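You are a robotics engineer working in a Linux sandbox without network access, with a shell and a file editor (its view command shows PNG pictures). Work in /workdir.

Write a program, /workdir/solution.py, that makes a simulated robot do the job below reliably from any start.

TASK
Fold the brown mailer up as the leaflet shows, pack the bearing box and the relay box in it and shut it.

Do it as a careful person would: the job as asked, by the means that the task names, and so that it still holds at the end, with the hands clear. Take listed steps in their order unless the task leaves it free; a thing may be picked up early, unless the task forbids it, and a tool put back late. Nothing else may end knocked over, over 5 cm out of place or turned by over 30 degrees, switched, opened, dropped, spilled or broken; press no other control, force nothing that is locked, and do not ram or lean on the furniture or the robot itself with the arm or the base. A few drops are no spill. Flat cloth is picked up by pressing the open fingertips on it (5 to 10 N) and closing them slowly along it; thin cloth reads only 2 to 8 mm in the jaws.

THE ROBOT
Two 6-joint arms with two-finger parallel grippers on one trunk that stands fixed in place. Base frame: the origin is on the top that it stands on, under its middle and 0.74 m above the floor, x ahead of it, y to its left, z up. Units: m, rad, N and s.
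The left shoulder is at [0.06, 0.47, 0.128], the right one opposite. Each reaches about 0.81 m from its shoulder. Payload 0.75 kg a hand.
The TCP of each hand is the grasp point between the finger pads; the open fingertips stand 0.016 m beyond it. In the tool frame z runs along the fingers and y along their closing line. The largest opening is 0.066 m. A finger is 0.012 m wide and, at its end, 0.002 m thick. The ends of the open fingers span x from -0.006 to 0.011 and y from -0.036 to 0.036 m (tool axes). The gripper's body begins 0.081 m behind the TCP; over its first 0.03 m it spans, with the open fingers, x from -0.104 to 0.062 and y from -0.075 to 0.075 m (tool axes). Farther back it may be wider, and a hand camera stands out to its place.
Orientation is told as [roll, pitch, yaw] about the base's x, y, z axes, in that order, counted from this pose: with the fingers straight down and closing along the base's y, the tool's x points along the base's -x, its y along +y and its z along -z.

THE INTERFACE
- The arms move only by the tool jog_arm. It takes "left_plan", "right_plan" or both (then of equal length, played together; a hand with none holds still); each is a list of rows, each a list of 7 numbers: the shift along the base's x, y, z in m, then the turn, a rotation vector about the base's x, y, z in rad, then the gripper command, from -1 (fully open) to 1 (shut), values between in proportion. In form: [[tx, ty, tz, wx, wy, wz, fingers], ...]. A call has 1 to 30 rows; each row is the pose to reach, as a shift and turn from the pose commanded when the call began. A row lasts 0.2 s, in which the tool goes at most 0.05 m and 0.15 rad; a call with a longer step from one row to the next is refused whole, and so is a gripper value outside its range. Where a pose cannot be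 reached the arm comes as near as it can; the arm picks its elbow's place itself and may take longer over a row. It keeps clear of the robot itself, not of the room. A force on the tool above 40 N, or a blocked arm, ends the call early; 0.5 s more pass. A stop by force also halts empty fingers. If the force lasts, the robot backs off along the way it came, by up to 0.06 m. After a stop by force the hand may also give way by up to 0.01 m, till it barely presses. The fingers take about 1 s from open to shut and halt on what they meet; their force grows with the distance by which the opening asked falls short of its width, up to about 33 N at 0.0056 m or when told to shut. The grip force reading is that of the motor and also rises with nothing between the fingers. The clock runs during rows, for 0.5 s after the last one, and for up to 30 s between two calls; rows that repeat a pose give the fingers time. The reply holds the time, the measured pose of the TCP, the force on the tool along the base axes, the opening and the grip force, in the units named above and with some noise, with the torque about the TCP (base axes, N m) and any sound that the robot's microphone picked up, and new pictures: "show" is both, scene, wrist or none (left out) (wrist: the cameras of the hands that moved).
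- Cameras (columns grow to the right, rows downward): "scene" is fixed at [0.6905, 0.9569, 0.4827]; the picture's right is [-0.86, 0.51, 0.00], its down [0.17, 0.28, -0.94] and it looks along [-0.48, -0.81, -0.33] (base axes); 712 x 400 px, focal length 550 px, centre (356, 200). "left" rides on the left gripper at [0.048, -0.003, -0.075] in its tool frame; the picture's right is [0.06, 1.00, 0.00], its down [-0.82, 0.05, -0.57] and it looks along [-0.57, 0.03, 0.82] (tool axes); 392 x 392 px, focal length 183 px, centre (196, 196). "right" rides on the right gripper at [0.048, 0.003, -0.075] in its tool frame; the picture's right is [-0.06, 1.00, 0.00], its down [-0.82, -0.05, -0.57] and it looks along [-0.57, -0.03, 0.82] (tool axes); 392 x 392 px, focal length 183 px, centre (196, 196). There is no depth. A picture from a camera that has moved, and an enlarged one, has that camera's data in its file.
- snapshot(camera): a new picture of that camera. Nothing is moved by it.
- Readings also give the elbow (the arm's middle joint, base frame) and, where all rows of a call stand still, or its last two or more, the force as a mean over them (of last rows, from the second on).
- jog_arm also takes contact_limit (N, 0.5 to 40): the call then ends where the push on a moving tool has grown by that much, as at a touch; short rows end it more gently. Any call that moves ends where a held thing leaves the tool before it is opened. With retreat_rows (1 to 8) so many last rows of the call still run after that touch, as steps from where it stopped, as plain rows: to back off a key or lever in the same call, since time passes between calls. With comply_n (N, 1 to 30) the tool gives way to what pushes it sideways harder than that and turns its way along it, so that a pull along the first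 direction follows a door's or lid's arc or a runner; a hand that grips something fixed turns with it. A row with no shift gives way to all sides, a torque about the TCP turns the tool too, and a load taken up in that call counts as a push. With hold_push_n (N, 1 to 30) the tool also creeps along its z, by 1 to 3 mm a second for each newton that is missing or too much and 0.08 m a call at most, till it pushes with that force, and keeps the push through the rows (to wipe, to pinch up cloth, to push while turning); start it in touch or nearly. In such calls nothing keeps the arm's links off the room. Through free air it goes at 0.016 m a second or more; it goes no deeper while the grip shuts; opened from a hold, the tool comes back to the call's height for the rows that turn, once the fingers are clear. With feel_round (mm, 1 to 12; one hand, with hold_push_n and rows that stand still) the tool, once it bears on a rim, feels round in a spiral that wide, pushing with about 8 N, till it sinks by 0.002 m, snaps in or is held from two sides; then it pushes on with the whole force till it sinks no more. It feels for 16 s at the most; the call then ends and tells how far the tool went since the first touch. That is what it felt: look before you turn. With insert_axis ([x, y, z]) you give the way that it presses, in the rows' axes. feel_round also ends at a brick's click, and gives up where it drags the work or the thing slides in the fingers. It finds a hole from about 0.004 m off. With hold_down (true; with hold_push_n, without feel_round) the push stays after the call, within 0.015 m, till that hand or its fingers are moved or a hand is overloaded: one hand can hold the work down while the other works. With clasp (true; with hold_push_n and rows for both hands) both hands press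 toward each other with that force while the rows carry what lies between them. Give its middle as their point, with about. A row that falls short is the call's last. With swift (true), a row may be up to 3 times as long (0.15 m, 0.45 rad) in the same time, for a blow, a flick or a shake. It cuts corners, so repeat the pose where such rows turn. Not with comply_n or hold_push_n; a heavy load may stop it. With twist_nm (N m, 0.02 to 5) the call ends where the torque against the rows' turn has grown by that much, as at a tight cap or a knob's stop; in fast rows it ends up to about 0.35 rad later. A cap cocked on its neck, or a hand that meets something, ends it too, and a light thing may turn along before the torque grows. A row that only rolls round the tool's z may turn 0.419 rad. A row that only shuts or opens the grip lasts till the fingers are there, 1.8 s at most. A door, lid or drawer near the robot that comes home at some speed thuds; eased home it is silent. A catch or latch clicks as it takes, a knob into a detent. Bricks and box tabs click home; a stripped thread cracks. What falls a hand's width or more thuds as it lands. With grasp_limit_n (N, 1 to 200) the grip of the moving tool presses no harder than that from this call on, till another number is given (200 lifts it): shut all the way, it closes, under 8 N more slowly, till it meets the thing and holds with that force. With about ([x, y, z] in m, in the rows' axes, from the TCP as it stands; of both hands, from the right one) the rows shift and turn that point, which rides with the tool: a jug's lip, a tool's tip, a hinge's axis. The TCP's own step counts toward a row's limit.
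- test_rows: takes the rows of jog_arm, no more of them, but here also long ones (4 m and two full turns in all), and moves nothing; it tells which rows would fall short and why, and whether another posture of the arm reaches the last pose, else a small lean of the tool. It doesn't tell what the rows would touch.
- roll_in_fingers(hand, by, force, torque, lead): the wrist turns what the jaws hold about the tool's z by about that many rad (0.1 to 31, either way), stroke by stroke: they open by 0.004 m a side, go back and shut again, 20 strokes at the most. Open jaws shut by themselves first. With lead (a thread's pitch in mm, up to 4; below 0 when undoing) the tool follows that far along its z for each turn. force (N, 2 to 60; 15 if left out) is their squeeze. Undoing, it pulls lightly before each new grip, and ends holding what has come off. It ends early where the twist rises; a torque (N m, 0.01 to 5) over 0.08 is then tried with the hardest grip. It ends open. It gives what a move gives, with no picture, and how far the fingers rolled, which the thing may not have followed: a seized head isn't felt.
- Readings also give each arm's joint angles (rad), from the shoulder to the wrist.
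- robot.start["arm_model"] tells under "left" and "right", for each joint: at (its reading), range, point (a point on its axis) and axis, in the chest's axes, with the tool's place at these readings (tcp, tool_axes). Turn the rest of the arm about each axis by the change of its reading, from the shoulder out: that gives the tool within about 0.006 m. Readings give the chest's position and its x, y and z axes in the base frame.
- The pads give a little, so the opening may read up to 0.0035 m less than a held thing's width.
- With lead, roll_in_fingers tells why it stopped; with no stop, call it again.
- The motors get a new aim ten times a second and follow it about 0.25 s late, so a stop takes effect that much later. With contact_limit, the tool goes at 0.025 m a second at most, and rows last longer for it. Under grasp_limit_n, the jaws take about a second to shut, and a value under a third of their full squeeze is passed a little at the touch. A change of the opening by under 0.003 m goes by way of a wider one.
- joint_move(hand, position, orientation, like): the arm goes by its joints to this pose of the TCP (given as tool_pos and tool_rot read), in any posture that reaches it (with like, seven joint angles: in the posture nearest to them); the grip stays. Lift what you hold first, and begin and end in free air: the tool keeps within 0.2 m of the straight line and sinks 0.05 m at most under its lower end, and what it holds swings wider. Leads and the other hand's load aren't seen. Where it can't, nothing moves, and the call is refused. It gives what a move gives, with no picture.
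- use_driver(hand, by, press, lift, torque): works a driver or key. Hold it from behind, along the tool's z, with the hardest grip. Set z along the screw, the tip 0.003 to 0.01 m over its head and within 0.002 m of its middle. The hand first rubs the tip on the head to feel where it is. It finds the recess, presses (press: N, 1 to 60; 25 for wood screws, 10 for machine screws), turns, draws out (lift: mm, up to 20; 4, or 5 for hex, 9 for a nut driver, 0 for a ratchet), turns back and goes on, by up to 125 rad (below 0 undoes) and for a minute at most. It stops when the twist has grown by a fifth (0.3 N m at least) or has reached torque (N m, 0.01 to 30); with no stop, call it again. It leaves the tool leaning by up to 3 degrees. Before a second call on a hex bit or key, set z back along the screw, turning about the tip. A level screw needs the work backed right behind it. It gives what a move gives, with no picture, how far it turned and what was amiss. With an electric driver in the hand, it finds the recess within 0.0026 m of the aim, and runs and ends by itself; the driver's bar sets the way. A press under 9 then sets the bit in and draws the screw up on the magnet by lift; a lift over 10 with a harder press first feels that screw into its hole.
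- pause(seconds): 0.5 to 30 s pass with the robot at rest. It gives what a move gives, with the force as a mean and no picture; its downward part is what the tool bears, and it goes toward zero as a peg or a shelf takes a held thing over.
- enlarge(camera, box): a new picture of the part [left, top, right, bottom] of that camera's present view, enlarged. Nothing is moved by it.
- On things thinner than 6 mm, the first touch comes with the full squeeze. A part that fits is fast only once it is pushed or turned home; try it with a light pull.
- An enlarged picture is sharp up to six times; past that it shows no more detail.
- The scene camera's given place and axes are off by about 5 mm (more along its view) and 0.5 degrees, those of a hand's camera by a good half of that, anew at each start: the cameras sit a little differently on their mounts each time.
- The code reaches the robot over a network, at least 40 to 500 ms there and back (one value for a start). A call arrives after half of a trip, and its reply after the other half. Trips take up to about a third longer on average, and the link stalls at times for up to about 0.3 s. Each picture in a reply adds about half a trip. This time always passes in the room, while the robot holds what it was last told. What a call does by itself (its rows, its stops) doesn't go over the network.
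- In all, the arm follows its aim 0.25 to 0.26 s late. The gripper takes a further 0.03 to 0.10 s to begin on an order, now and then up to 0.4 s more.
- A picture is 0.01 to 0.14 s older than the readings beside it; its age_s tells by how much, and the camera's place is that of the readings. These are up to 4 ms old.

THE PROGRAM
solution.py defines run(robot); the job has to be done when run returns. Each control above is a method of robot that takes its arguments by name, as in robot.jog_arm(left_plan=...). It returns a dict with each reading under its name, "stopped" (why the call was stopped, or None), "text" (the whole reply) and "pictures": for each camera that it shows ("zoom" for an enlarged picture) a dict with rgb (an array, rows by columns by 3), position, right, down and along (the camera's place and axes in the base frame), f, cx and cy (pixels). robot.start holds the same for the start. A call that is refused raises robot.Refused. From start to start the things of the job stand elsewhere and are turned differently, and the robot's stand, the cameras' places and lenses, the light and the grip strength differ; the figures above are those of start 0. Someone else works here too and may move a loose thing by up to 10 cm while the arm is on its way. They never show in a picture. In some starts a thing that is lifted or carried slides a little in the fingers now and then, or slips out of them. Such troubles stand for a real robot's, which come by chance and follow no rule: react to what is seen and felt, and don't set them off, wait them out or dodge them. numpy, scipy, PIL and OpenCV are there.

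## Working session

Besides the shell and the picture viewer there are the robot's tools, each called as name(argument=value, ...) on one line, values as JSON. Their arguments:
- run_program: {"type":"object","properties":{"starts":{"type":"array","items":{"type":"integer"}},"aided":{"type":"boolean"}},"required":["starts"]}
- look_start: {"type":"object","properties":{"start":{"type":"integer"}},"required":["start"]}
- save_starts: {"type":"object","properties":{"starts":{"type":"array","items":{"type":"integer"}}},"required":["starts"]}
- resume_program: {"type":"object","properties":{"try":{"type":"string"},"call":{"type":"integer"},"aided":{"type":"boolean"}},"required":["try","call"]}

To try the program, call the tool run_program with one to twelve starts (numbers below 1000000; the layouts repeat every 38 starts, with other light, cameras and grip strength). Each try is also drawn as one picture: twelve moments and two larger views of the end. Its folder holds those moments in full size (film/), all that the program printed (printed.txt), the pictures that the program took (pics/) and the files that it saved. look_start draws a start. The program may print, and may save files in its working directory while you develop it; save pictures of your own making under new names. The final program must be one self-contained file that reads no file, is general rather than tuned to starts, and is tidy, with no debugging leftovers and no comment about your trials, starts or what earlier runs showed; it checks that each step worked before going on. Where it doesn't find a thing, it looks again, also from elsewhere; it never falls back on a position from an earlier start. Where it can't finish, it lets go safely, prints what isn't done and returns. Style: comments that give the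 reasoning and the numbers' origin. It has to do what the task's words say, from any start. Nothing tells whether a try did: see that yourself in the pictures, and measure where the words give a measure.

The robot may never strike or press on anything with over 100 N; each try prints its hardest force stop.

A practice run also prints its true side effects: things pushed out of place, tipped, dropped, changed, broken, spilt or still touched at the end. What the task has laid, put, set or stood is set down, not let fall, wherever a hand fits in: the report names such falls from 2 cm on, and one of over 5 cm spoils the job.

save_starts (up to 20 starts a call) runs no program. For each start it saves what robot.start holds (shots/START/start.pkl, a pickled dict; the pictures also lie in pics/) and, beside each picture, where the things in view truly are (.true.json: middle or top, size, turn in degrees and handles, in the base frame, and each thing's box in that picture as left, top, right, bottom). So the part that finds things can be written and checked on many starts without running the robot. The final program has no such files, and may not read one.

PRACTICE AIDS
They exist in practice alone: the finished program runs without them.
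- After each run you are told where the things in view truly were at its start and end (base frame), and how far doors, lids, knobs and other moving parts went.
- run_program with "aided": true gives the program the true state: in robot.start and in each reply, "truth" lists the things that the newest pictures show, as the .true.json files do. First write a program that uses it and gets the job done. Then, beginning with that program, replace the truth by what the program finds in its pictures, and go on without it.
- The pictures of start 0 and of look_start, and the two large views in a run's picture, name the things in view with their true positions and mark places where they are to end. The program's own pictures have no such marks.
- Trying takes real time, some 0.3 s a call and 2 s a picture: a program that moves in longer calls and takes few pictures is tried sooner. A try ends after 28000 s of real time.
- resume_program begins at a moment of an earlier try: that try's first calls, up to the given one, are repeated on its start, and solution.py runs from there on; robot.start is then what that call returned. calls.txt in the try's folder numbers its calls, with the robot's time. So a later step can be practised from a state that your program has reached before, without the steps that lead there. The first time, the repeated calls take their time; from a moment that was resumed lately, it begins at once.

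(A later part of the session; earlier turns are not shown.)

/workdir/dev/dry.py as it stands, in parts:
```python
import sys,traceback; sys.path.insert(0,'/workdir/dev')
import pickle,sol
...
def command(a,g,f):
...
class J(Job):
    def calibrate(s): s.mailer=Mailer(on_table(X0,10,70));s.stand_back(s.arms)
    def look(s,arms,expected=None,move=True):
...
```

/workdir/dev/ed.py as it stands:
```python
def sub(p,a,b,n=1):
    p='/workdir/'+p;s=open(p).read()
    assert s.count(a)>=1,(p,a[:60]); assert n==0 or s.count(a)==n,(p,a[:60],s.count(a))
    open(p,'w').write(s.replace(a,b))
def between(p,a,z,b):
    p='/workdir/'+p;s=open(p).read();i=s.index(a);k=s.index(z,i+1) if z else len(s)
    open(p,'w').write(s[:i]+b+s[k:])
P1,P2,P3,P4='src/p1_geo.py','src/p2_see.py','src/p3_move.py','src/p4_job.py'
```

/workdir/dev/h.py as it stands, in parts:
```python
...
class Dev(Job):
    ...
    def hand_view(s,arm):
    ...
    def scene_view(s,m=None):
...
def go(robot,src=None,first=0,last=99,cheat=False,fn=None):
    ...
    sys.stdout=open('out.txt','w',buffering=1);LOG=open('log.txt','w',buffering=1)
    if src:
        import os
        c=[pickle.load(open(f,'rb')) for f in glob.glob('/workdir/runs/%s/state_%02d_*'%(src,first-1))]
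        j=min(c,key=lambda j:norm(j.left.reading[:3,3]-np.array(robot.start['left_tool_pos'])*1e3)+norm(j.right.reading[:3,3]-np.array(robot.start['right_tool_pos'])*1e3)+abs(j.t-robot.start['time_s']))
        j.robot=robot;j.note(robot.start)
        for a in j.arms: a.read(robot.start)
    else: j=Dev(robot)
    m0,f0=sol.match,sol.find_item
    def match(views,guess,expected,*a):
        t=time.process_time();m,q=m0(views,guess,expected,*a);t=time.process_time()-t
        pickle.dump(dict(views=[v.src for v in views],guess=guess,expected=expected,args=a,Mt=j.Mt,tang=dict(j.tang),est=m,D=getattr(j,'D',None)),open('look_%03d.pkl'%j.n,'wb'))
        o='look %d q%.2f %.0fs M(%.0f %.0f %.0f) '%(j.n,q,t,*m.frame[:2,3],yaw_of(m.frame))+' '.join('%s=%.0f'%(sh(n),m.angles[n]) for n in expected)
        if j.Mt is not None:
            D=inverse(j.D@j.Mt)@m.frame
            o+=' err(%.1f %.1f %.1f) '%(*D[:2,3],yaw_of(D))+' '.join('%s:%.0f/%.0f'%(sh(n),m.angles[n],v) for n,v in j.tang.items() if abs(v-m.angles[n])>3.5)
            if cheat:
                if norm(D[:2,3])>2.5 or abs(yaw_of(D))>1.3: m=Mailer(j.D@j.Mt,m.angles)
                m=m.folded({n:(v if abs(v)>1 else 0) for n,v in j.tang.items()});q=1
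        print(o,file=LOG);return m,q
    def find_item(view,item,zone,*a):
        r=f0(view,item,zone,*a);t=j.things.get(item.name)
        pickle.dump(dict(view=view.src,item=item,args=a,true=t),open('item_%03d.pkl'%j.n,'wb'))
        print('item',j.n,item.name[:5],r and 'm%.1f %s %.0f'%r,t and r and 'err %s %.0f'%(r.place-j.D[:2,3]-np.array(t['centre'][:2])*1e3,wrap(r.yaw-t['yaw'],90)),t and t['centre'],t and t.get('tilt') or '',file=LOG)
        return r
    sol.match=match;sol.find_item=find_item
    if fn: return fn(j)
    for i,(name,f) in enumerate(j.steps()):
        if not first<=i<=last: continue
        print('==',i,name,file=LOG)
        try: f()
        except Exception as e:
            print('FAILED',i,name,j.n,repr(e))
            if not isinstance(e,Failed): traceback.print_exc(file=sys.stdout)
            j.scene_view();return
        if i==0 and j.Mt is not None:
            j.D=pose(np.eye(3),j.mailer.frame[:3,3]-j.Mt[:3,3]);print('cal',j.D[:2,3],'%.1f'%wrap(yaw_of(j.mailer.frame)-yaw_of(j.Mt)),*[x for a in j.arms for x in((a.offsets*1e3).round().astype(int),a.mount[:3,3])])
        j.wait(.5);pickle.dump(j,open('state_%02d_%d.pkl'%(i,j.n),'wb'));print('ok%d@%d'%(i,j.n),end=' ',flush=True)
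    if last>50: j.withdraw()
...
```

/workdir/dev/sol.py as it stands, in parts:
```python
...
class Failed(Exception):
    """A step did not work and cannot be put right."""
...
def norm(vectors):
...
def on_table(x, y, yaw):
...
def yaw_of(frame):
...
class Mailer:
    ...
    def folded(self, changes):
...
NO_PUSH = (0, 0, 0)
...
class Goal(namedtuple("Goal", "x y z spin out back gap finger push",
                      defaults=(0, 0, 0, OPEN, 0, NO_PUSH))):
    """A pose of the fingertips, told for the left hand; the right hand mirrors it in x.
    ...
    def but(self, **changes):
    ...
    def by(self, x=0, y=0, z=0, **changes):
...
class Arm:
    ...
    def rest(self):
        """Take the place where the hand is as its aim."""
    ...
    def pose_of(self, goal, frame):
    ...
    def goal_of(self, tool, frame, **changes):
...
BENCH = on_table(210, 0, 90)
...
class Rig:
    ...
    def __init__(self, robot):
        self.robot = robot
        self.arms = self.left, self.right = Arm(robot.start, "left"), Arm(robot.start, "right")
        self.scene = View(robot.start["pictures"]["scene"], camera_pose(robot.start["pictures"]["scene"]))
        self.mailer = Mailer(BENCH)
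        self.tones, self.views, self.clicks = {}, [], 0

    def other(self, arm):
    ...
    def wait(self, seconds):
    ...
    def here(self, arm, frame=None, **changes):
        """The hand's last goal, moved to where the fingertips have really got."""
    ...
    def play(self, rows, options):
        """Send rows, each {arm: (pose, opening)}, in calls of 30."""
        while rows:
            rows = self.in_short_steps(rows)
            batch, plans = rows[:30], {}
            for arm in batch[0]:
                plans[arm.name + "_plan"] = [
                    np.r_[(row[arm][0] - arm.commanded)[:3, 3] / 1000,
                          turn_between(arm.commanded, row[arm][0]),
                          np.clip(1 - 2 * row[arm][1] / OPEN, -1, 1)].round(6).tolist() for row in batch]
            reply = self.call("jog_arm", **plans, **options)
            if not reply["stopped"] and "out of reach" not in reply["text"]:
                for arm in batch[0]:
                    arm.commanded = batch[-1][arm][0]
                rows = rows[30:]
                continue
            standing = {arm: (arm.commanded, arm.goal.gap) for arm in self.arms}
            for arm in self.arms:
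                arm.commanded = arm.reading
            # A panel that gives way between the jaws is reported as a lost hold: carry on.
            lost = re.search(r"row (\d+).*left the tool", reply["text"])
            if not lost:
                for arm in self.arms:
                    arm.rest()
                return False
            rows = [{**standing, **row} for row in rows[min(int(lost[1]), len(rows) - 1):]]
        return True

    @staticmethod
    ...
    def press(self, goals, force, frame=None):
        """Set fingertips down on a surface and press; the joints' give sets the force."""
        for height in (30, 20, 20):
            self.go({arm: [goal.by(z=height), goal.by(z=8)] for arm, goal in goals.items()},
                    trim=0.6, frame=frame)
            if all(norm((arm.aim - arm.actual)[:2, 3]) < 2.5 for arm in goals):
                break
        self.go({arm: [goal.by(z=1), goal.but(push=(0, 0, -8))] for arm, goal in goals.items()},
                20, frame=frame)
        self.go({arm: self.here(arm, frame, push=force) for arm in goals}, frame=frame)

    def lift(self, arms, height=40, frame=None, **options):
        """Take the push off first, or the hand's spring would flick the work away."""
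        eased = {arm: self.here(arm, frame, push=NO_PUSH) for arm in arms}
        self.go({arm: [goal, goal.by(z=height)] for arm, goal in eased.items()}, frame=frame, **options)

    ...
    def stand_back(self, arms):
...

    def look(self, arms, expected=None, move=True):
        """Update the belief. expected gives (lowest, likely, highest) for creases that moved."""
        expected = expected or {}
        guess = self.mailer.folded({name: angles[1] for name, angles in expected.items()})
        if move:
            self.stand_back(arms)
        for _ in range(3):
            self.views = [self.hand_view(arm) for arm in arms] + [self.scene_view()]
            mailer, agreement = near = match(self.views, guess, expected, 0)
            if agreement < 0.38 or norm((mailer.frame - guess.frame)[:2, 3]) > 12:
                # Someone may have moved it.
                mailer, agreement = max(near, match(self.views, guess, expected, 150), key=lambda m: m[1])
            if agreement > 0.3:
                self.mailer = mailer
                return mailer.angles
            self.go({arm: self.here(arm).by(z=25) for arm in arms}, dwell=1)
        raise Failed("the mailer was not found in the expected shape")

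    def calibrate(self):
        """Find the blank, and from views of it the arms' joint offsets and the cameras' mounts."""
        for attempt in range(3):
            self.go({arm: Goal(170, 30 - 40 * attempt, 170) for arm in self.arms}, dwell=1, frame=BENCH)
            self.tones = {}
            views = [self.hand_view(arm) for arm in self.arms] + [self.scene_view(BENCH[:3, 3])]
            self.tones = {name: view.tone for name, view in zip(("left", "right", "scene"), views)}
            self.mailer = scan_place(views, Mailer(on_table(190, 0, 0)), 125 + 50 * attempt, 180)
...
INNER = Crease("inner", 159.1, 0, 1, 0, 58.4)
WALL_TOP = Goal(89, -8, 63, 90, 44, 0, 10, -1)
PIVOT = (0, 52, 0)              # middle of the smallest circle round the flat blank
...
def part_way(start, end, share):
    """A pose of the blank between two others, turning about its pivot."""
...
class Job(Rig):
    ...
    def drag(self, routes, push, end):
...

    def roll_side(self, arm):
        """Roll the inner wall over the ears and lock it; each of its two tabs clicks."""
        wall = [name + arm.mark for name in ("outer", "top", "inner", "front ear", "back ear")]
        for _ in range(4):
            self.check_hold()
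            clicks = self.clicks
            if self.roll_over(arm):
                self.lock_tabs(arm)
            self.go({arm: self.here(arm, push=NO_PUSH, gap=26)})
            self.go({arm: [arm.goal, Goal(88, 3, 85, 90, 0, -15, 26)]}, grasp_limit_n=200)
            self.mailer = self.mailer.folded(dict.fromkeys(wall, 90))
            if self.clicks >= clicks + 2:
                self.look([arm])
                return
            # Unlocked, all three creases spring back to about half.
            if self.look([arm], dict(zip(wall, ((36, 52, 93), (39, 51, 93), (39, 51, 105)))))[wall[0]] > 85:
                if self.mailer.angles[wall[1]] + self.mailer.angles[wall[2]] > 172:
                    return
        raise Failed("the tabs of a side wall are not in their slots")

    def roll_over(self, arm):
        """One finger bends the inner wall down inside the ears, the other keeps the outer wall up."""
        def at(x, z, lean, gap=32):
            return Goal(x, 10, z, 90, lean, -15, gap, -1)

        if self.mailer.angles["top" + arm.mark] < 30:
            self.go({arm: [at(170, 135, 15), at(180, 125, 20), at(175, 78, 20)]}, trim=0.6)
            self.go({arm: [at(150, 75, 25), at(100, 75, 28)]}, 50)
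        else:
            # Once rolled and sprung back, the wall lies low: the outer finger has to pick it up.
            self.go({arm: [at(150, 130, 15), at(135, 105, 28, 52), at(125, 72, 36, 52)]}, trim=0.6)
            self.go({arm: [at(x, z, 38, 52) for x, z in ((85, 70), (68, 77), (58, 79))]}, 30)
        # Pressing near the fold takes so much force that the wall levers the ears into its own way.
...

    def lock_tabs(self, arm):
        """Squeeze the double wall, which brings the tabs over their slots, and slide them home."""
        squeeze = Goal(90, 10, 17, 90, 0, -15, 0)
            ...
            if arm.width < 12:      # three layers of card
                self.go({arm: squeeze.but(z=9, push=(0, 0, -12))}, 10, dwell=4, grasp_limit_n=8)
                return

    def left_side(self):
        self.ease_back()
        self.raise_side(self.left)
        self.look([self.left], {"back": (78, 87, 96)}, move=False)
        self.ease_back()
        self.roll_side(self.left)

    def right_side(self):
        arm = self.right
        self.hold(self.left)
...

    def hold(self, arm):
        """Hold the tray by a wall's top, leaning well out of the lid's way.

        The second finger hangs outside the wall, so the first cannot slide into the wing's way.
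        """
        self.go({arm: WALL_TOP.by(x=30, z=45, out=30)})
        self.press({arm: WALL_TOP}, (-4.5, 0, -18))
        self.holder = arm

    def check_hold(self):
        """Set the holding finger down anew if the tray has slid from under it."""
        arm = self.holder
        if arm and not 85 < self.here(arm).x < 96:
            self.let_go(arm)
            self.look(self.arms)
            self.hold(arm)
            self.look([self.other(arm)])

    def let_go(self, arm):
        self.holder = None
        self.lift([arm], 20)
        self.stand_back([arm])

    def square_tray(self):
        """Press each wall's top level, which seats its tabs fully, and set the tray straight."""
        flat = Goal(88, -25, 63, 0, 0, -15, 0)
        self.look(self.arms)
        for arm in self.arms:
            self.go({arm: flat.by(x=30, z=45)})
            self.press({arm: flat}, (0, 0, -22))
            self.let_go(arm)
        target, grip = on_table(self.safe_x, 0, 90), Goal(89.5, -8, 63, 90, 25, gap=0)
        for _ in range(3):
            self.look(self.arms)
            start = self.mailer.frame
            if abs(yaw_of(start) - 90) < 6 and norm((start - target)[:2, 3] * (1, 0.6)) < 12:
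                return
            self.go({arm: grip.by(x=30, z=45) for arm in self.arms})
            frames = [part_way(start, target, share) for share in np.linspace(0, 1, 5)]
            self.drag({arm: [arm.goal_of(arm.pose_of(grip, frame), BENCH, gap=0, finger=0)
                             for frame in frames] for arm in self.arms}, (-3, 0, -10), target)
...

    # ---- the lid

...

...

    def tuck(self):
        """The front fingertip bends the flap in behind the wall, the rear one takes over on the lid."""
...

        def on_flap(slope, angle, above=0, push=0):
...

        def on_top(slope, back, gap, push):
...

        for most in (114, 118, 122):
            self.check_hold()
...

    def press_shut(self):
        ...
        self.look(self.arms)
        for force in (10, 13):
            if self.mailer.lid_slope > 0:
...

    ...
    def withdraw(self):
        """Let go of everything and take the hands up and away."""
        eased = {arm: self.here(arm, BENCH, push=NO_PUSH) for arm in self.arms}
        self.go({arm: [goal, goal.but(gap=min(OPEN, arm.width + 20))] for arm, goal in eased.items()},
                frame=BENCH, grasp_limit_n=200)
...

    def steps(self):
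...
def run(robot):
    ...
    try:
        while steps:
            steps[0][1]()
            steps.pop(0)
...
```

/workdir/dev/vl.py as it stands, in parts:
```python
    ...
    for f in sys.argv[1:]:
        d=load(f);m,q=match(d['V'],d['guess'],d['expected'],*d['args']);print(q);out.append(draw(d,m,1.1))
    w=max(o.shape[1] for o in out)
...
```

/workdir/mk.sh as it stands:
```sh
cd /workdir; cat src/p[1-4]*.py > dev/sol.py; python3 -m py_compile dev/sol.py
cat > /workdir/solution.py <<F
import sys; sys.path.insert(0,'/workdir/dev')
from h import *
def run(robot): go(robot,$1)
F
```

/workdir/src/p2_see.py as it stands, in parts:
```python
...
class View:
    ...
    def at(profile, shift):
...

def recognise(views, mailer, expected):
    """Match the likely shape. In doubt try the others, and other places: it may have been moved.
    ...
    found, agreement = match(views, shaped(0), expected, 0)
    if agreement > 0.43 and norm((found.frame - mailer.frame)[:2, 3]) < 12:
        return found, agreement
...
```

```bash
cd /workdir && cat > /tmp/e.py <<'E'
import sys; sys.path.insert(0,'/workdir/dev')
from ed import *
sub(P2,'def recognise(views, mailer, expected):','def recognise(views, mailer, expected, wary):')
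sub(P2,'''    if agreement > 0.43 and norm((found.frame - mailer.frame)[:2, 3]) < 12:''','''    if agreement > 0.43 and norm((found.frame - mailer.frame)[:2, 3]) < 12 and not wary:''')
between(P3,'    def look(self','    def calibrate','''    def look(self, arms, expected=None, move=True, wary=False):
        """Update the belief from these hands' cameras and the scene camera; gives the creases' angles."""
        if move:
            self.stand_back(arms)
        for enough in (0.38, 0.35, 0.3):
            self.views = [self.hand_view(arm) for arm in arms] + [self.scene_view()]
            mailer, agreement = recognise(self.views, self.mailer, expected or {}, wary)
            if agreement > enough:
                self.mailer = mailer
                return mailer.angles
            self.go({arm: self.here(arm).by(z=25) for arm in arms}, dwell=1)
        raise Failed("the mailer was not found in the expected shape")

''')
sub(P3,'''                20, frame=frame)
        self.go({arm: self.here(arm, frame, push=force) for arm in goals}, frame=frame)''','''                20, frame=frame)
        for arm in goals:
            # Aiming at where the surface turned out to be is no way back up: the friction stays as it is.
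            lead = arm.lead
            arm.command(self.here(arm, frame), frame)
            arm.lead = lead
        self.go({arm: arm.goal.but(push=force) for arm in goals}, frame=frame)''')
sub(P3,'''the joints' give sets the force."""
''','''the joints' give sets the force."""
        frame = self.mailer.frame if frame is None else frame
''')
sub(P3,'''        self.tones, self.views, self.clicks = {}, [], 0''','''        self.tones, self.views = {}, []
        self.clicks = self.stops = 0''')
sub(P3,'''                    arm.rest()
                return False''','''                    arm.rest()
                self.stops += 1
                if self.stops > 3:
                    raise Failed("the hands keep being stopped")
                return False''')
sub(P4,'''            steps[0][1]()''','''            job.stops = 0
            steps[0][1]()''')
sub(P4,'''take the hands up and away."""
''','''take the hands up and away."""
        self.stops = 0
''')
sub(P4,'WALL_TOP = Goal(89, -8, 63, 90, 44, 0, 10, -1)','WALL_TOP = Goal(90.5, -8, 62, 90, 44, 0, 12, -1)')
between(P4,'    def roll_side(self','    def roll_over','''    def roll_side(self, arm):
        """Roll the inner wall over the ears and lock it; each of its two tabs clicks when it is home."""
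        wall = [name + arm.mark for name in ("outer", "top", "inner", "front ear", "back ear")]
        # Unlocked, all three creases spring back to about half.
        sprung = dict(zip(wall, ((36, 52, 93), (39, 51, 93), (39, 51, 99))))
        clicks = self.clicks
        for attempt in range(4):
            self.check_hold()
            squeezed = self.roll_over(arm) and self.lock_tabs(arm)
            self.go({arm: self.here(arm, push=NO_PUSH, gap=26)})
            self.go({arm: [arm.goal, Goal(88, 3, 85, 90, 0, -15, 26)]}, grasp_limit_n=200)
            self.mailer = self.mailer.folded(dict.fromkeys(wall, 90))
            if self.look([arm], sprung if self.clicks < clicks + 2 else {})[wall[0]] > 85 and squeezed:
                self.mailer = self.mailer.folded(dict.fromkeys(wall, 90))
                self.seat_tabs(arm)
                if self.clicks >= clicks + 2 or attempt > 1:
                    self.look([arm])
                    return
        raise Failed("the tabs of a side wall are not in their slots")

''')
sub(P4,'''10, dwell=4, grasp_limit_n=8)
                return
''','''10, dwell=4, grasp_limit_n=8)
                return True
        return False

    def seat_tabs(self, arm):
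        """Press the wall's top level, which drives the tabs fully home."""
        flat = Goal(88, -25, 63, 0, 0, -15, 0)
        self.go({arm: flat.by(x=30, z=45)})
        self.press({arm: flat}, (0, 0, -20))
        self.lift([arm], 20)
        self.stand_back([arm])
''')
between(P4,'    def hold(self','    # ---- the lid','''    def hold(self, arm):
        """Hold the tray by a wall's top, leaning well out of the lid's way.

        The second finger hangs outside the wall, so the first cannot slide into the wing's way.
        """
        goal = WALL_TOP
        self.go({arm: goal.by(x=30, z=45, out=30)})
        for _ in range(3):
            self.press({arm: goal}, (-4.5, 0, -21))
            # If the second finger has landed on the top, the first stands 8 mm too high.
            excess = self.here(arm).z - goal.z
            if -7 < excess < 4:
                break
            goal = goal.by(x=np.sign(excess) * 2.5)
        self.holder = arm

    def check_hold(self):
        """Set the holding finger down anew if the tray has slid from under it, or has swung round."""
        arm = self.holder
        if arm and not (85 < self.here(arm).x < 97 and self.lies_straight(2)):
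            self.let_go(arm)
            self.square_tray()
            self.hold(arm)
            self.look([self.other(arm)])

    def let_go(self, arm):
        self.holder = None
        self.lift([arm], 20)
        self.stand_back([arm])

    def lies_straight(self, slack):
        """A tray can only be set straight once both side walls stand; till then any pose has to do."""
        error = (self.mailer.frame[:2, 3] - (self.safe_x, 0)) * (1, 0.6)
        return (abs(yaw_of(self.mailer.frame) - 90) < 6 * slack and norm(error) < 12 * slack
                or self.mailer.angles["outer-"] < 85)

    def square_tray(self, slack=1):
        """Drag the tray straight with a fingertip on each side wall."""
        target, grip = on_table(self.safe_x, 0, 90), Goal(89.5, -8, 63, 90, 25, gap=0)
        self.look(self.arms)
        for _ in range(3):
            if self.lies_straight(slack):
                return
            self.go({arm: grip.by(x=30, z=45) for arm in self.arms})
            frames = [part_way(self.mailer.frame, target, share) for share in np.linspace(0, 1, 5)]
            self.drag({arm: [arm.goal_of(arm.pose_of(grip, frame), BENCH, gap=0, finger=0)
                             for frame in frames] for arm in self.arms}, (-3, 0, -10), target)
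            self.look(self.arms)

''')
sub(P3,'''        for height in (30, 20, 20):
            self.go(''','''        for height in (30, 20, 20):
            self.go(''')
between(P4,'''        self.check_hold()
        start = self.mailer.lid_slope
        self.go({arm: [at(start, -30)''','    def tuck','''        for _ in range(3):
            self.check_hold()
            start = self.mailer.lid_slope
            self.go({arm: [at(start, -30).by(x=125), at(start, -26)]}, trim=0.7)
            for end in (65, 55, 15):
                self.go({arm: [at(slope, push=1.5) for slope in np.linspace(start, end, 6)]}, 40)
                start = end
                if self.here(arm).y > arm.goal.y + 11:
                    break       # a wing rests on a wall
            else:
                self.wait(10)
            self.go({arm: [at(start + 15), at(start + 35), at(start + 40, -20)]}, 50)
            self.go({arm: arm.goal.by(x=110)})
            self.look([arm], {"back": (81, 90, 93), "lid": (-9, 45, 75), "flap": (30, 51, 81)})
            if self.mailer.lid_slope < 56:
                return
        raise Failed("a wing does not enter the tray")

''')
between(P4,'''        for most in (114, 118, 122):''','''        for force in (10, 13):''','''        for most, slip in ((114, 11.5), (116, 13), (118, 15), (122, 20)):
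            self.check_hold()
            slope, angle = self.mailer.lid_slope, self.mailer.angles["flap"]
            self.go({arm: [on_flap(slope, angle, 40).by(x=110), on_flap(slope, angle, 30),
                           on_flap(slope, angle, 12)]}, trim=0.7)
            self.go({arm: [on_flap(slope + (37 - slope) * share ** 0.5, angle + (most - angle) * share,
                                   push=4 * share) for share in np.linspace(0, 1, 6)]
                     + [on_flap(s, most - (37 - s) / 2, push=3.3) for s in (30, 21)]}, 20, dwell=1)
            # The push takes the finger 7 mm past its goal; if it is more, the tray gave way, not the flap.
            if self.here(arm).y < arm.goal.y + slip:
                self.go({arm: [on_top(20, -36, 46, 2), on_top(19, -30, 60, 2)]}, 10, dwell=2)
                self.go({arm: [on_top(18, 0, 60, 2), on_top(10, 8, 40, 3), on_top(0, 8, 40, 8)]}, 20, dwell=15)
                self.lift([arm], 90)
            else:
                self.go({arm: [on_flap(30, 90, 10), on_flap(slope, angle, 30)]}, 40)
                self.go({arm: arm.goal.by(x=110)})
            self.look([arm], {"front": (81, 84, 93), "back": (81, 84, 93), "lid": (-9, 96, 102),
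                              "flap": (-9, 84, 99)}, wary=True)
            if self.mailer.lid_slope < 22:
                self.mailer = self.mailer.folded({"flap": 84})      # out of sight now
                self.let_go(self.right)
                return
        raise Failed("the flap is not tucked in")

    def press_shut(self):
        """Press the lid home, then stand front and back wall upright, which tightens the flap."""
        self.square_tray(2)
''')
E
python3 /tmp/e.py; cat > /tmp/e.py <<'E'
import sys; sys.path.insert(0,'/workdir/dev')
from ed import *
H='dev/h.py'
sub(H,'m0,f0=sol.match,sol.find_item','m0,f0=sol.recognise,sol.find_item')
sub(H,'sol.match=match;','sol.recognise=match;')
sub(H,"        try: f()","        j.stops=0\n        try: f()")
sub('dev/vl.py','m,q=match(','m,q=recognise(')
E
python3 /tmp/e.py; sh mk.sh 'cheat=False'; cat dev/dry.py | head -60
```

```text
import sys,traceback; sys.path.insert(0,'/workdir/dev')
import pickle,sol
from sol import *
class R:
    class Refused(Exception): pass
    def __init__(s):
        s.start=pickle.load(open('/workdir/shots/3/start.pkl','rb'));s.A=[Arm(s.start,n) for n in('left','right')];s.t=0
    def rep(s):
        r=dict(text='heard: click, click',stopped=None)
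        for a in s.A:
            T=a.forward(a.joints)[0];r[a.name+'_tool_pos']=T[:3,3]/1e3;r[a.name+'_tool_rot']=Rotation.from_matrix(T[:3,:3]*(-1,1,-1)).as_euler('xyz')
            r[a.name+'_joint angles']=np.insert(a.joints,2,0);r[a.name+'_grip_width']=a.width/1e3;r[a.name+'_force']=[0,0,0]
        return r
    def jog_arm(s,**k):
        for a in s.A:
            C=a.commanded
            for row in k.get(a.name+'_plan',[]):
                a.commanded=pose(turn(row[3:6])@C[:3,:3],C[:3,3]+np.array(row[:3])*1e3);q=a.solve(a.commanded,a.joints);a.joints=q+a.sag(q);a.width=max(2,(1-row[6])*33)
        s.t+=len(k.get('left_plan') or k['right_plan'])*.2+.5
        return s.rep()
    def pause(s,seconds): s.t+=seconds;return s.rep()
W={}
c0=Arm.command
def command(a,g,f):
    T=c0(a,g,f);st=[x for x in traceback.extract_stack() if x.filename.endswith('sol.py') and x.name[0]!='<' and x.name!='go'];w=a.mark+'/'.join('%s:%d'%(x.name,x.lineno) for x in st[-2:])
    e=norm((a.forward(a.aimed_joints)[0]-a.aim)[:3,3]-a.bias)
    if g.out-a.goal.out>4 or e>1 or a.aimed_joints[4]<.35: W[w]=np.maximum(W.get(w,-999),[g.out-a.goal.out,e,-100*a.aimed_joints[4]]).round().astype(int)
    return T
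Arm.command=command
X0=float(sys.argv[1]);BOX={ITEMS[0]:np.array([108.,-353]),ITEMS[1]:np.array([71.,168])}
class J(Job):
    def calibrate(s): s.mailer=Mailer(on_table(X0,10,70));s.stand_back(s.arms)
    def look(s,arms,expected=None,move=True):
        if move: s.stand_back(arms)
        s.mailer=s.mailer.folded({k:v[1] for k,v in (expected or {}).items()});s.views=[None]*3;return s.mailer.angles
    def hand_view(s,a): return None
    def shift(s,a,i,p): super().shift(a,i,p);BOX[i]=np.array(p[-1])
    def holds(s,a,i): BOX[i]=s.mailer.frame[:2,3];return True
sol.find_item=lambda v,i,z,*a:Sighting(1,BOX[i],20) if z(BOX[i]) else None
r=R();j=J(r)
for n,f in j.steps(): f()
j.withdraw();print('t',round(r.t),{k:tuple(v.tolist()) for k,v in W.items()})
```

```bash
cd /workdir && sed -i 's/or self.mailer.angles\["outer-"\] < 85)/or self.mailer.angles["outer-"] < 75)/' src/p4_job.py && sed -i 's/expected=None,move=True)/expected=None,move=True,wary=False)/' dev/dry.py && sh mk.sh 'cheat=False' && python3 dev/dry.py 120 && python3 dev/dry.py 240; nproc
```

```text
t 930 {'-find:961/sight:950': (11, 0, -110), '+find:961/sight:950': (11, 0, -110), '+find:965/sight:950': (11, 0, -117), '+roll_side:1339/roll_over:1357': (9, 0, -105), '+hold:1413/press:778': (0, 0, -29), '+hold:1413/press:782': (0, 0, -29), '+hold:1413/press:787': (0, 0, -29), '+hold:1413/press:789': (0, 0, -29), '+let_go:1432/lift:794': (0, 0, -30), '+let_go:1433/stand_back:813': (0, 0, -32), '-roll_side:1339/roll_over:1357': (8, 0, -117), '-find:965/sight:950': (10, 0, -117), '-fold_wing:1470/crease_wing:1488': (24, 0, -113), '+fold_wing:1470/crease_wing:1488': (24, 0, -112), '+fold_flap:1525': (18, 0, -115), '+lower_lid:1546': (5, 0, -110)}
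t 916 {'-find:961/sight:950': (11, 0, -110), '+find:961/sight:950': (11, 0, -110), '+find:965/sight:950': (10, 0, -117), '-find:965/sight:950': (9, 0, -117), '-fold_wing:1470/crease_wing:1488': (22, 0, -111), '+fold_wing:1470/crease_wing:1488': (22, 0, -110), '+fold_flap:1525': (15, 0, -121), '+lower_lid:1546': (4, 0, -112)}
2
```

run_program(starts=[77,82,94,84,85,76], aided=true)

```text
start 77: the program ran to its end; ended at 956 s after 452 calls; force stops 0; side effects: none; picture: runs/075_start77/film.png
truly, at the start (base frame, m): brown mailer middle [0.226, 0.013, 0.002], turned 75.0 degrees; bearing box middle [0.129, -0.266, 0.008], turned -114.0 degrees; brown mailer inside top [0.223, 0.014, 0.003], turned 75.0 degrees; relay box middle [0.173, 0.254, 0.009], turned -109.0 degrees; brown mailer right front ear middle [0.336, 0.101, 0.002], turned to -0.0 degrees (shut 90.0, open 0.0); brown mailer right inner wall middle [0.276, 0.194, 0.002], turned to 0.0 degrees (shut 90.0, open 0.0); brown mailer right wall top middle [0.267, 0.163, 0.002], turned to 0.0 degrees (shut 90.0, open 0.0); brown mailer right outer wall middle [0.259, 0.131, 0.002], turned to -0.0 degrees (shut 90.0, open 0.0); brown mailer left front ear middle [0.276, -0.119, 0.002], turned to -0.0 degrees (shut 90.0, open 0.0); brown mailer front wall middle [0.307, -0.009, 0.002], turned to 0.0 degrees (shut 90.0, open 0.0); brown mailer right back ear middle [0.177, 0.144, 0.002], turned to 0.0 degrees (shut 90.0, open 0.0); brown mailer left outer wall middle [0.194, -0.106, 0.002], turned to -0.0 degrees (shut 90.0, open 0.0); brown mailer left wall top middle [0.186, -0.138, 0.002], turned to 0.0 degrees (shut 90.0, open 0.0); brown mailer left inner wall middle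 [0.177, -0.169, 0.002], turned to 0.0 degrees (shut 90.0, open 0.0); brown mailer left back ear middle [0.117, -0.075, 0.002], turned to 0.0 degrees (shut 90.0, open 0.0); brown mailer back wall middle [0.146, 0.035, 0.002], turned to -0.0 degrees (shut 90.0, open 0.0)
truly, at the end (base frame, m): brown mailer left wall top middle [0.193, -0.101, 0.06], turned to 93.3 degrees (shut 90.0, open 0.0); brown mailer right wall top middle [0.225, 0.077, 0.061], turned to 88.1 degrees (shut 90.0, open 0.0); brown mailer left outer wall middle [0.192, -0.104, 0.031], turned to 89.5 degrees (shut 90.0, open 0.0); brown mailer left lid wing middle [0.192, -0.09, 0.037], turned to 94.9 degrees (shut 90.0, open 0.0); brown mailer left inner wall middle [0.193, -0.097, 0.031], turned to 86.0 degrees (shut 90.0, open 0.0); brown mailer right outer wall middle [0.226, 0.08, 0.031], turned to 89.5 degrees (shut 90.0, open 0.0); brown mailer right lid wing middle [0.221, 0.067, 0.037], turned to 95.1 degrees (shut 90.0, open 0.0); brown mailer right inner wall middle [0.224, 0.073, 0.032], turned to 91.2 degrees (shut 90.0, open 0.0); brown mailer lid middle [0.207, -0.011, 0.059], turned to 92.8 degrees (shut 90.0, open 0.0); brown mailer front wall middle [0.261, -0.021, 0.031], turned to 91.2 degrees (shut 90.0, open 0.0); brown mailer back wall middle [0.155, -0.002, 0.031], turned to 89.3 degrees (shut 90.0, open 0.0); leaflet middle [-0.188, -0.098, 0.133], turned 87.0 degrees
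truly, parts that move: brown mailer right front ear turns from 90 (shut) to 0 (open) degrees: -0 at the start, -30.2 to 157.9 on the way, 89.5 at the end; brown mailer right inner wall turns from 90 (shut) to 0 (open) degrees: 0 at the start, 0 to 108.6 on the way, 91.2 at the end; brown mailer right wall top turns from 90 (shut) to 0 (open) degrees: 0 at the start, 0 to 98 on the way, 88.1 at the end; brown mailer right outer wall turns from 90 (shut) to 0 (open) degrees: -0 at the start, -0.2 to 90.5 on the way, 89.5 at the end; brown mailer left front ear turns from 90 (shut) to 0 (open) degrees: -0 at the start, -30.2 to 157.8 on the way, 89.5 at the end; brown mailer front wall turns from 90 (shut) to 0 (open) degrees: 0 at the start, 0 to 149 on the way, 91.2 at the end; brown mailer right back ear turns from 90 (shut) to 0 (open) degrees: 0 at the start, 0 to 172 on the way, 89.5 at the end; brown mailer left outer wall turns from 90 (shut) to 0 (open) degrees: -0 at the start, -0.2 to 90.6 on the way, 89.5 at the end

start 82: the program ran to its end; ended at 1013 s after 485 calls; force stops 0; side effects: none; picture: runs/075_start82/film.png
truly, at the start (base frame, m): brown mailer middle [0.221, 0.021, 0.002], turned 107.0 degrees; bearing box middle [0.142, -0.189, 0.008], turned -39.0 degrees; brown mailer inside top [0.217, 0.019, 0.003], turned 107.0 degrees; relay box middle [0.015, 0.255, 0.009], turned -161.0 degrees; brown mailer left outer wall middle [0.256, -0.097, 0.002], turned to -0.0 degrees (shut 90.0, open 0.0); brown mailer left front ear middle [0.332, -0.064, 0.002], turned to -0.0 degrees (shut 90.0, open 0.0); brown mailer left wall top middle [0.266, -0.128, 0.002], turned to 0.0 degrees (shut 90.0, open 0.0); brown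 mailer left inner wall middle [0.275, -0.159, 0.002], turned to 0.0 degrees (shut 90.0, open 0.0); brown mailer front wall middle [0.3, 0.045, 0.002], turned to 0.0 degrees (shut 90.0, open 0.0); brown mailer left back ear middle [0.175, -0.112, 0.002], turned to 0.0 degrees (shut 90.0, open 0.0); brown mailer right front ear middle [0.266, 0.153, 0.002], turned to -0.0 degrees (shut 90.0, open 0.0); brown mailer back wall middle [0.141, -0.004, 0.002], turned to -0.0 degrees (shut 90.0, open 0.0); brown mailer right outer wall middle [0.185, 0.138, 0.002], turned to -0.0 degrees (shut 90.0, open 0.0); brown mailer right wall top middle [0.175, 0.17, 0.002], turned to 0.0 degrees (shut 90.0, open 0.0); brown mailer right inner wall middle [0.166, 0.201, 0.002], turned to 0.0 degrees (shut 90.0, open 0.0); brown mailer left lid wing middle [0.092, -0.127, 0.002], turned to 0.0 degrees (shut 90.0, open 0.0)
truly, at the end (base frame, m): brown mailer left wall top middle [0.192, -0.093, 0.06], turned to 93.6 degrees (shut 90.0, open 0.0); brown mailer right wall top middle [0.218, 0.086, 0.06], turned to 91.7 degrees (shut 90.0, open 0.0); brown mailer left outer wall middle [0.192, -0.096, 0.031], turned to 89.5 degrees (shut 90.0, open 0.0); brown mailer right outer wall middle [0.218, 0.089, 0.031], turned to 89.5 degrees (shut 90.0, open 0.0); brown mailer left lid wing middle [0.191, -0.083, 0.037], turned to 94.8 degrees (shut 90.0, open 0.0); brown mailer right lid wing middle [0.214, 0.076, 0.037], turned to 94.8 degrees (shut 90.0, open 0.0); brown mailer left inner wall middle [0.193, -0.089, 0.031], turned to 85.7 degrees (shut 90.0, open 0.0); brown mailer right inner wall middle [0.217, 0.082, 0.031], turned to 87.6 degrees (shut 90.0, open 0.0); brown mailer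 lid middle [0.203, -0.003, 0.059], turned to 92.7 degrees (shut 90.0, open 0.0); brown mailer tuck flap middle [0.255, -0.011, 0.031], turned to 86.7 degrees (shut 90.0, open 0.0); brown mailer front wall middle [0.258, -0.011, 0.031], turned to 91.2 degrees (shut 90.0, open 0.0); brown mailer back wall middle [0.151, 0.004, 0.031], turned to 89.3 degrees (shut 90.0, open 0.0); leaflet middle [-0.176, 0.094, 0.133], turned 95.0 degrees
truly, parts that move: brown mailer left outer wall turns from 90 (shut) to 0 (open) degrees: -0 at the start, -0.2 to 90.5 on the way, 89.5 at the end; brown mailer left front ear turns from 90 (shut) to 0 (open) degrees: -0 at the start, -27.8 to 157.4 on the way, 89.5 at the end; brown mailer left wall top turns from 90 (shut) to 0 (open) degrees: 0 at the start, 0 to 95.1 on the way, 93.6 at the end; brown mailer left inner wall turns from 90 (shut) to 0 (open) degrees: 0 at the start, 0 to 109.4 on the way, 85.7 at the end; brown mailer front wall turns from 90 (shut) to 0 (open) degrees: 0 at the start, 0 to 148.4 on the way, 91.2 at the end; brown mailer left back ear turns from 90 (shut) to 0 (open) degrees: 0 at the start, 0 to 172 on the way, 89.5 at the end; brown mailer right front ear turns from 90 (shut) to 0 (open) degrees: -0 at the start, -27.8 to 156.9 on the way, 89.5 at the end; brown mailer back wall turns from 90 (shut) to 0 (open) degrees: -0 at the start, -0.1 to 92.6 on the way, 89.3 at the end

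start 94: the program ran to its end; ended at 923 s after 470 calls; force stops 0; side effects: none; picture: runs/075_start94/film.png
truly, at the start (base frame, m): brown mailer middle [0.132, 0.017, 0.002], turned 103.0 degrees; bearing box middle [0.0, -0.206, 0.008], turned -62.0 degrees; brown mailer inside top [0.128, 0.016, 0.003], turned 103.0 degrees; relay box middle [0.006, 0.328, 0.009], turned -145.0 degrees; brown mailer right front ear middle [0.186, 0.146, 0.002], turned to -0.0 degrees (shut 90.0, open 0.0); brown mailer right inner wall middle [0.089, 0.2, 0.002], turned to 0.0 degrees (shut 90.0, open 0.0); brown mailer right wall top middle [0.097, 0.169, 0.002], turned to 0.0 degrees (shut 90.0, open 0.0); brown mailer right outer wall middle [0.104, 0.137, 0.002], turned to -0.0 degrees (shut 90.0, open 0.0); brown mailer front wall middle [0.213, 0.036, 0.002], turned to 0.0 degrees (shut 90.0, open 0.0); brown mailer left inner wall middle [0.174, -0.166, 0.002], turned to 0.0 degrees (shut 90.0, open 0.0); brown mailer right back ear middle [0.026, 0.109, 0.002], turned to 0.0 degrees (shut 90.0, open 0.0)
truly, at the end (base frame, m): brown mailer left wall top middle [0.176, -0.096, 0.061], turned to 88.1 degrees (shut 90.0, open 0.0); brown mailer right wall top middle [0.204, 0.082, 0.06], turned to 92.1 degrees (shut 90.0, open 0.0); brown mailer left outer wall middle [0.176, -0.099, 0.031], turned to 89.5 degrees (shut 90.0, open 0.0); brown mailer right outer wall middle [0.205, 0.086, 0.031], turned to 89.5 degrees (shut 90.0, open 0.0); brown mailer left lid wing middle [0.175, -0.086, 0.037], turned to 95.0 degrees (shut 90.0, open 0.0); brown mailer left inner wall middle [0.177, -0.092, 0.032], turned to 91.2 degrees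 (shut 90.0, open 0.0); brown mailer right lid wing middle [0.2, 0.073, 0.037], turned to 94.7 degrees (shut 90.0, open 0.0); brown mailer right inner wall middle [0.204, 0.078, 0.031], turned to 87.2 degrees (shut 90.0, open 0.0); brown mailer lid middle [0.188, -0.007, 0.059], turned to 92.8 degrees (shut 90.0, open 0.0); brown mailer front wall middle [0.243, -0.015, 0.031], turned to 91.3 degrees (shut 90.0, open 0.0); brown mailer back wall middle [0.137, 0.002, 0.031], turned to 89.3 degrees (shut 90.0, open 0.0)
truly, parts that move: brown mailer right front ear turns from 90 (shut) to 0 (open) degrees: -0 at the start, -30.4 to 158.4 on the way, 89.5 at the end; brown mailer right inner wall turns from 90 (shut) to 0 (open) degrees: 0 at the start, 0 to 110.1 on the way, 87.2 at the end; brown mailer right wall top turns from 90 (shut) to 0 (open) degrees: 0 at the start, 0 to 98.1 on the way, 92.1 at the end; brown mailer right outer wall turns from 90 (shut) to 0 (open) degrees: -0 at the start, -0.2 to 90.5 on the way, 89.5 at the end; brown mailer front wall turns from 90 (shut) to 0 (open) degrees: 0 at the start, 0 to 149.1 on the way, 91.3 at the end; brown mailer left inner wall turns from 90 (shut) to 0 (open) degrees: 0 at the start, 0 to 110.1 on the way, 91.2 at the end; brown mailer right back ear turns from 90 (shut) to 0 (open) degrees: 0 at the start, 0 to 172 on the way, 89.5 at the end; brown mailer left wall top turns from 90 (shut) to 0 (open) degrees: 0 at the start, 0 to 95.1 on the way, 88.1 at the end

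start 84: the program ran to its end; ended at 1058 s after 454 calls; force stops 0; side effects: none; picture: runs/075_start84/film.png
truly, at the start (base frame, m): brown mailer middle [0.195, -0.059, 0.002], turned 77.0 degrees; bearing box middle [0.026, -0.217, 0.008], turned 175.0 degrees; brown mailer inside top [0.191, -0.058, 0.003], turned 77.0 degrees; relay box middle [0.277, 0.245, 0.009], turned 84.0 degrees; brown mailer left front ear middle [0.249, -0.188, 0.002], turned to -0.0 degrees (shut 90.0, open 0.0); brown mailer front wall middle [0.276, -0.077, 0.002], turned to 0.0 degrees (shut 90.0, open 0.0); brown mailer right wall top middle [0.23, 0.093, 0.002], turned to 0.0 degrees (shut 90.0, open 0.0); brown mailer right front ear middle [0.3, 0.034, 0.002], turned to -0.0 degrees (shut 90.0, open 0.0); brown mailer right inner wall middle [0.237, 0.125, 0.002], turned to 0.0 degrees (shut 90.0, open 0.0); brown mailer right outer wall middle [0.222, 0.061, 0.002], turned to -0.0 degrees (shut 90.0, open 0.0); brown mailer right back ear middle [0.14, 0.07, 0.002], turned to 0.0 degrees (shut 90.0, open 0.0); brown mailer left outer wall middle [0.167, -0.179, 0.002], turned to -0.0 degrees (shut 90.0, open 0.0); brown mailer left wall top middle [0.16, -0.211, 0.002], turned to 0.0 degrees (shut 90.0, open 0.0); brown mailer left inner wall middle [0.153, -0.242, 0.002], turned to 0.0 degrees (shut 90.0, open 0.0); brown mailer back wall middle [0.113, -0.04, 0.002], turned to -0.0 degrees (shut 90.0, open 0.0); brown mailer right lid wing middle [0.056, 0.08, 0.002], turned to 0.0 degrees (shut 90.0, open 0.0)
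truly, at the end (base frame, m): brown mailer middle [0.209, -0.011, 0.002], turned 81.0 degrees; brown mailer left wall top middle [0.194, -0.1, 0.061], turned to 88.6 degrees (shut 90.0, open 0.0); brown mailer right wall top middle [0.224, 0.078, 0.06], turned to 91.5 degrees (shut 90.0, open 0.0); brown mailer left outer wall middle [0.194, -0.103, 0.031], turned to 89.5 degrees (shut 90.0, open 0.0); brown mailer left lid wing middle [0.194, -0.089, 0.037], turned to 95.7 degrees (shut 90.0, open 0.0); brown mailer left inner wall middle [0.195, -0.096, 0.032], turned to 90.7 degrees (shut 90.0, open 0.0); brown mailer right outer wall middle [0.224, 0.082, 0.031], turned to 89.5 degrees (shut 90.0, open 0.0); brown mailer right lid wing middle [0.22, 0.068, 0.037], turned to 95.8 degrees (shut 90.0, open 0.0); brown mailer right inner wall middle [0.223, 0.074, 0.031], turned to 87.8 degrees (shut 90.0, open 0.0); brown mailer lid middle [0.207, -0.01, 0.059], turned to 92.8 degrees (shut 90.0, open 0.0); brown mailer tuck flap middle [0.259, -0.019, 0.031], turned to 86.7 degrees (shut 90.0, open 0.0); brown mailer front wall middle [0.262, -0.019, 0.031], turned to 91.2 degrees (shut 90.0, open 0.0); brown mailer back wall middle [0.155, -0.002, 0.031], turned to 89.3 degrees (shut 90.0, open 0.0); leaflet middle [-0.195, 0.087, 0.133], turned 92.0 degrees
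truly, parts that move: brown mailer left front ear turns from 90 (shut) to 0 (open) degrees: -0 at the start, -30.6 to 158.4 on the way, 89.5 at the end; brown mailer front wall turns from 90 (shut) to 0 (open) degrees: 0 at the start, 0 to 149.1 on the way, 91.2 at the end; brown mailer right wall top turns from 90 (shut) to 0 (open) degrees: 0 at the start, 0 to 98 on the way, 91.5 at the end; brown mailer right front ear turns from 90 (shut) to 0 (open) degrees: -0 at the start, -30.6 to 157.6 on the way, 89.5 at the end; brown mailer right inner wall turns from 90 (shut) to 0 (open) degrees: 0 at the start, 0 to 108 on the way, 87.8 at the end; brown mailer right outer wall turns from 90 (shut) to 0 (open) degrees: -0 at the start, -0.2 to 90.5 on the way, 89.5 at the end; brown mailer right back ear turns from 90 (shut) to 0 (open) degrees: 0 at the start, 0 to 172 on the way, 89.5 at the end; brown mailer left outer wall turns from 90 (shut) to 0 (open) degrees: -0 at the start, -0.2 to 90.6 on the way, 89.5 at the end

start 85: the program ran to its end; ended at 949 s after 488 calls; force stops 0; side effects: none; picture: runs/075_start85/film.png
truly, at the start (base frame, m): brown mailer middle [0.178, -0.018, 0.002], turned 53.0 degrees; bearing box middle [0.105, -0.254, 0.008], turned 98.0 degrees; brown mailer inside top [0.175, -0.016, 0.003], turned 53.0 degrees; relay box middle [-0.006, 0.265, 0.009], turned -6.0 degrees; brown mailer right inner wall middle [0.291, 0.133, 0.002], turned to 0.0 degrees (shut 90.0, open 0.0); brown mailer right wall top middle [0.271, 0.107, 0.002], turned to 0.0 degrees (shut 90.0, open 0.0); brown mailer right outer wall middle [0.252, 0.081, 0.002], turned to -0.0 degrees (shut 90.0, open 0.0); brown mailer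 right front ear middle [0.312, 0.024, 0.002], turned to -0.0 degrees (shut 90.0, open 0.0); brown mailer front wall middle [0.245, -0.068, 0.002], turned to 0.0 degrees (shut 90.0, open 0.0); brown mailer right back ear middle [0.18, 0.122, 0.002], turned to 0.0 degrees (shut 90.0, open 0.0); brown mailer left front ear middle [0.176, -0.158, 0.002], turned to -0.0 degrees (shut 90.0, open 0.0); brown mailer left outer wall middle [0.105, -0.117, 0.002], turned to -0.0 degrees (shut 90.0, open 0.0); brown mailer left wall top middle [0.085, -0.143, 0.002], turned to 0.0 degrees (shut 90.0, open 0.0); brown mailer right lid wing middle [0.107, 0.164, 0.002], turned to 0.0 degrees (shut 90.0, open 0.0); brown mailer back wall middle [0.111, 0.032, 0.002], turned to -0.0 degrees (shut 90.0, open 0.0); brown mailer left inner wall middle [0.066, -0.169, 0.002], turned to 0.0 degrees (shut 90.0, open 0.0)
truly, at the end (base frame, m): brown mailer left wall top middle [0.189, -0.094, 0.06], turned to 93.4 degrees (shut 90.0, open 0.0); brown mailer right wall top middle [0.217, 0.084, 0.06], turned to 92.7 degrees (shut 90.0, open 0.0); brown mailer left outer wall middle [0.188, -0.098, 0.031], turned to 89.5 degrees (shut 90.0, open 0.0); brown mailer left lid wing middle [0.188, -0.084, 0.037], turned to 94.6 degrees (shut 90.0, open 0.0); brown mailer left inner wall middle [0.19, -0.091, 0.031], turned to 85.9 degrees (shut 90.0, open 0.0); brown mailer right outer wall middle [0.217, 0.087, 0.031], turned to 89.5 degrees (shut 90.0, open 0.0); brown mailer right lid wing middle [0.213, 0.074, 0.037], turned to 94.7 degrees (shut 90.0, open 0.0); brown mailer right inner wall middle [0.216, 0.08, 0.031], turned to 86.6 degrees (shut 90.0, open 0.0); brown mailer lid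 middle [0.201, -0.005, 0.059], turned to 92.7 degrees (shut 90.0, open 0.0); brown mailer tuck flap middle [0.253, -0.013, 0.031], turned to 86.8 degrees (shut 90.0, open 0.0); brown mailer front wall middle [0.256, -0.013, 0.031], turned to 91.1 degrees (shut 90.0, open 0.0); brown mailer back wall middle [0.149, 0.003, 0.031], turned to 89.4 degrees (shut 90.0, open 0.0)
truly, parts that move: brown mailer right inner wall turns from 90 (shut) to 0 (open) degrees: 0 at the start, -0.1 to 109.6 on the way, 86.6 at the end; brown mailer right wall top turns from 90 (shut) to 0 (open) degrees: 0 at the start, 0 to 97.4 on the way, 92.7 at the end; brown mailer right outer wall turns from 90 (shut) to 0 (open) degrees: -0 at the start, -0.2 to 90.5 on the way, 89.5 at the end; brown mailer right front ear turns from 90 (shut) to 0 (open) degrees: -0 at the start, -28.4 to 157.6 on the way, 89.5 at the end; brown mailer front wall turns from 90 (shut) to 0 (open) degrees: 0 at the start, 0 to 148.6 on the way, 91.1 at the end; brown mailer right back ear turns from 90 (shut) to 0 (open) degrees: 0 at the start, 0 to 172 on the way, 89.5 at the end; brown mailer left front ear turns from 90 (shut) to 0 (open) degrees: -0 at the start, -28.4 to 158.4 on the way, 89.5 at the end; brown mailer left outer wall turns from 90 (shut) to 0 (open) degrees: -0 at the start, -0.2 to 90.7 on the way, 89.5 at the end

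start 76: the program ran to its end; ended at 932 s after 441 calls; force stops 0; side effects: none; picture: runs/075_start76/film.png
truly, at the start (base frame, m): brown mailer middle [0.187, 0.027, 0.002], turned 105.0 degrees; bearing box middle [0.061, -0.309, 0.008], turned -130.0 degrees; brown mailer inside top [0.183, 0.026, 0.003], turned 105.0 degrees; relay box middle [0.101, 0.284, 0.009], turned -1.0 degrees; brown mailer left front ear middle [0.295, -0.061, 0.002], turned to -0.0 degrees (shut 90.0, open 0.0); brown mailer left wall top middle [0.227, -0.124, 0.002], turned to 0.0 degrees (shut 90.0, open 0.0); brown mailer left outer wall middle [0.219, -0.092, 0.002], turned to -0.0 degrees (shut 90.0, open 0.0); brown mailer left inner wall middle [0.236, -0.155, 0.002], turned to 0.0 degrees (shut 90.0, open 0.0); brown mailer right front ear middle [0.236, 0.158, 0.002], turned to -0.0 degrees (shut 90.0, open 0.0); brown mailer front wall middle [0.267, 0.049, 0.002], turned to 0.0 degrees (shut 90.0, open 0.0); brown mailer left back ear middle [0.137, -0.104, 0.002], turned to 0.0 degrees (shut 90.0, open 0.0); brown mailer right outer wall middle [0.155, 0.146, 0.002], turned to -0.0 degrees (shut 90.0, open 0.0); brown mailer right wall top middle [0.146, 0.177, 0.002], turned to 0.0 degrees (shut 90.0, open 0.0); brown mailer right inner wall middle [0.138, 0.209, 0.002], turned to 0.0 degrees (shut 90.0, open 0.0); brown mailer back wall middle [0.106, 0.005, 0.002], turned to -0.0 degrees (shut 90.0, open 0.0); brown mailer left lid wing middle [0.053, -0.116, 0.002], turned to 0.0 degrees (shut 90.0, open 0.0)
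truly, at the end (base frame, m): brown mailer left wall top middle [0.19, -0.102, 0.061], turned to 90.2 degrees (shut 90.0, open 0.0); brown mailer right wall top middle [0.223, 0.075, 0.06], turned to 91.3 degrees (shut 90.0, open 0.0); brown mailer left outer wall middle [0.189, -0.106, 0.031], turned to 89.5 degrees (shut 90.0, open 0.0); brown mailer left lid wing middle [0.189, -0.092, 0.037], turned to 94.9 degrees (shut 90.0, open 0.0); brown mailer left inner wall middle [0.19, -0.099, 0.032], turned to 89.1 degrees (shut 90.0, open 0.0); brown mailer right outer wall middle [0.224, 0.078, 0.031], turned to 89.5 degrees (shut 90.0, open 0.0); brown mailer right lid wing middle [0.219, 0.065, 0.037], turned to 95.5 degrees (shut 90.0, open 0.0); brown mailer right inner wall middle [0.222, 0.071, 0.031], turned to 88.0 degrees (shut 90.0, open 0.0); brown mailer lid middle [0.204, -0.013, 0.059], turned to 92.8 degrees (shut 90.0, open 0.0); brown mailer tuck flap middle [0.256, -0.023, 0.031], turned to 86.7 degrees (shut 90.0, open 0.0); brown mailer front wall middle [0.259, -0.024, 0.031], turned to 91.2 degrees (shut 90.0, open 0.0); brown mailer back wall middle [0.153, -0.004, 0.031], turned to 89.3 degrees (shut 90.0, open 0.0)
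truly, parts that move: brown mailer left front ear turns from 90 (shut) to 0 (open) degrees: -0 at the start, -32.5 to 158.7 on the way, 89.5 at the end; brown mailer left wall top turns from 90 (shut) to 0 (open) degrees: 0 at the start, 0 to 93.8 on the way, 90.2 at the end; brown mailer left outer wall turns from 90 (shut) to 0 (open) degrees: -0 at the start, -0.2 to 90.7 on the way, 89.5 at the end; brown mailer left inner wall turns from 90 (shut) to 0 (open) degrees: 0 at the start, 0 to 110.4 on the way, 89.1 at the end; brown mailer right front ear turns from 90 (shut) to 0 (open) degrees: -0 at the start, -32.5 to 157.8 on the way, 89.5 at the end; brown mailer front wall turns from 90 (shut) to 0 (open) degrees: 0 at the start, 0 to 149.5 on the way, 91.2 at the end; brown mailer left back ear turns from 90 (shut) to 0 (open) degrees: 0 at the start, 0 to 172 on the way, 89.5 at the end; brown mailer right outer wall turns from 90 (shut) to 0 (open) degrees: -0 at the start, -0.2 to 90.6 on the way, 89.5 at the end
```

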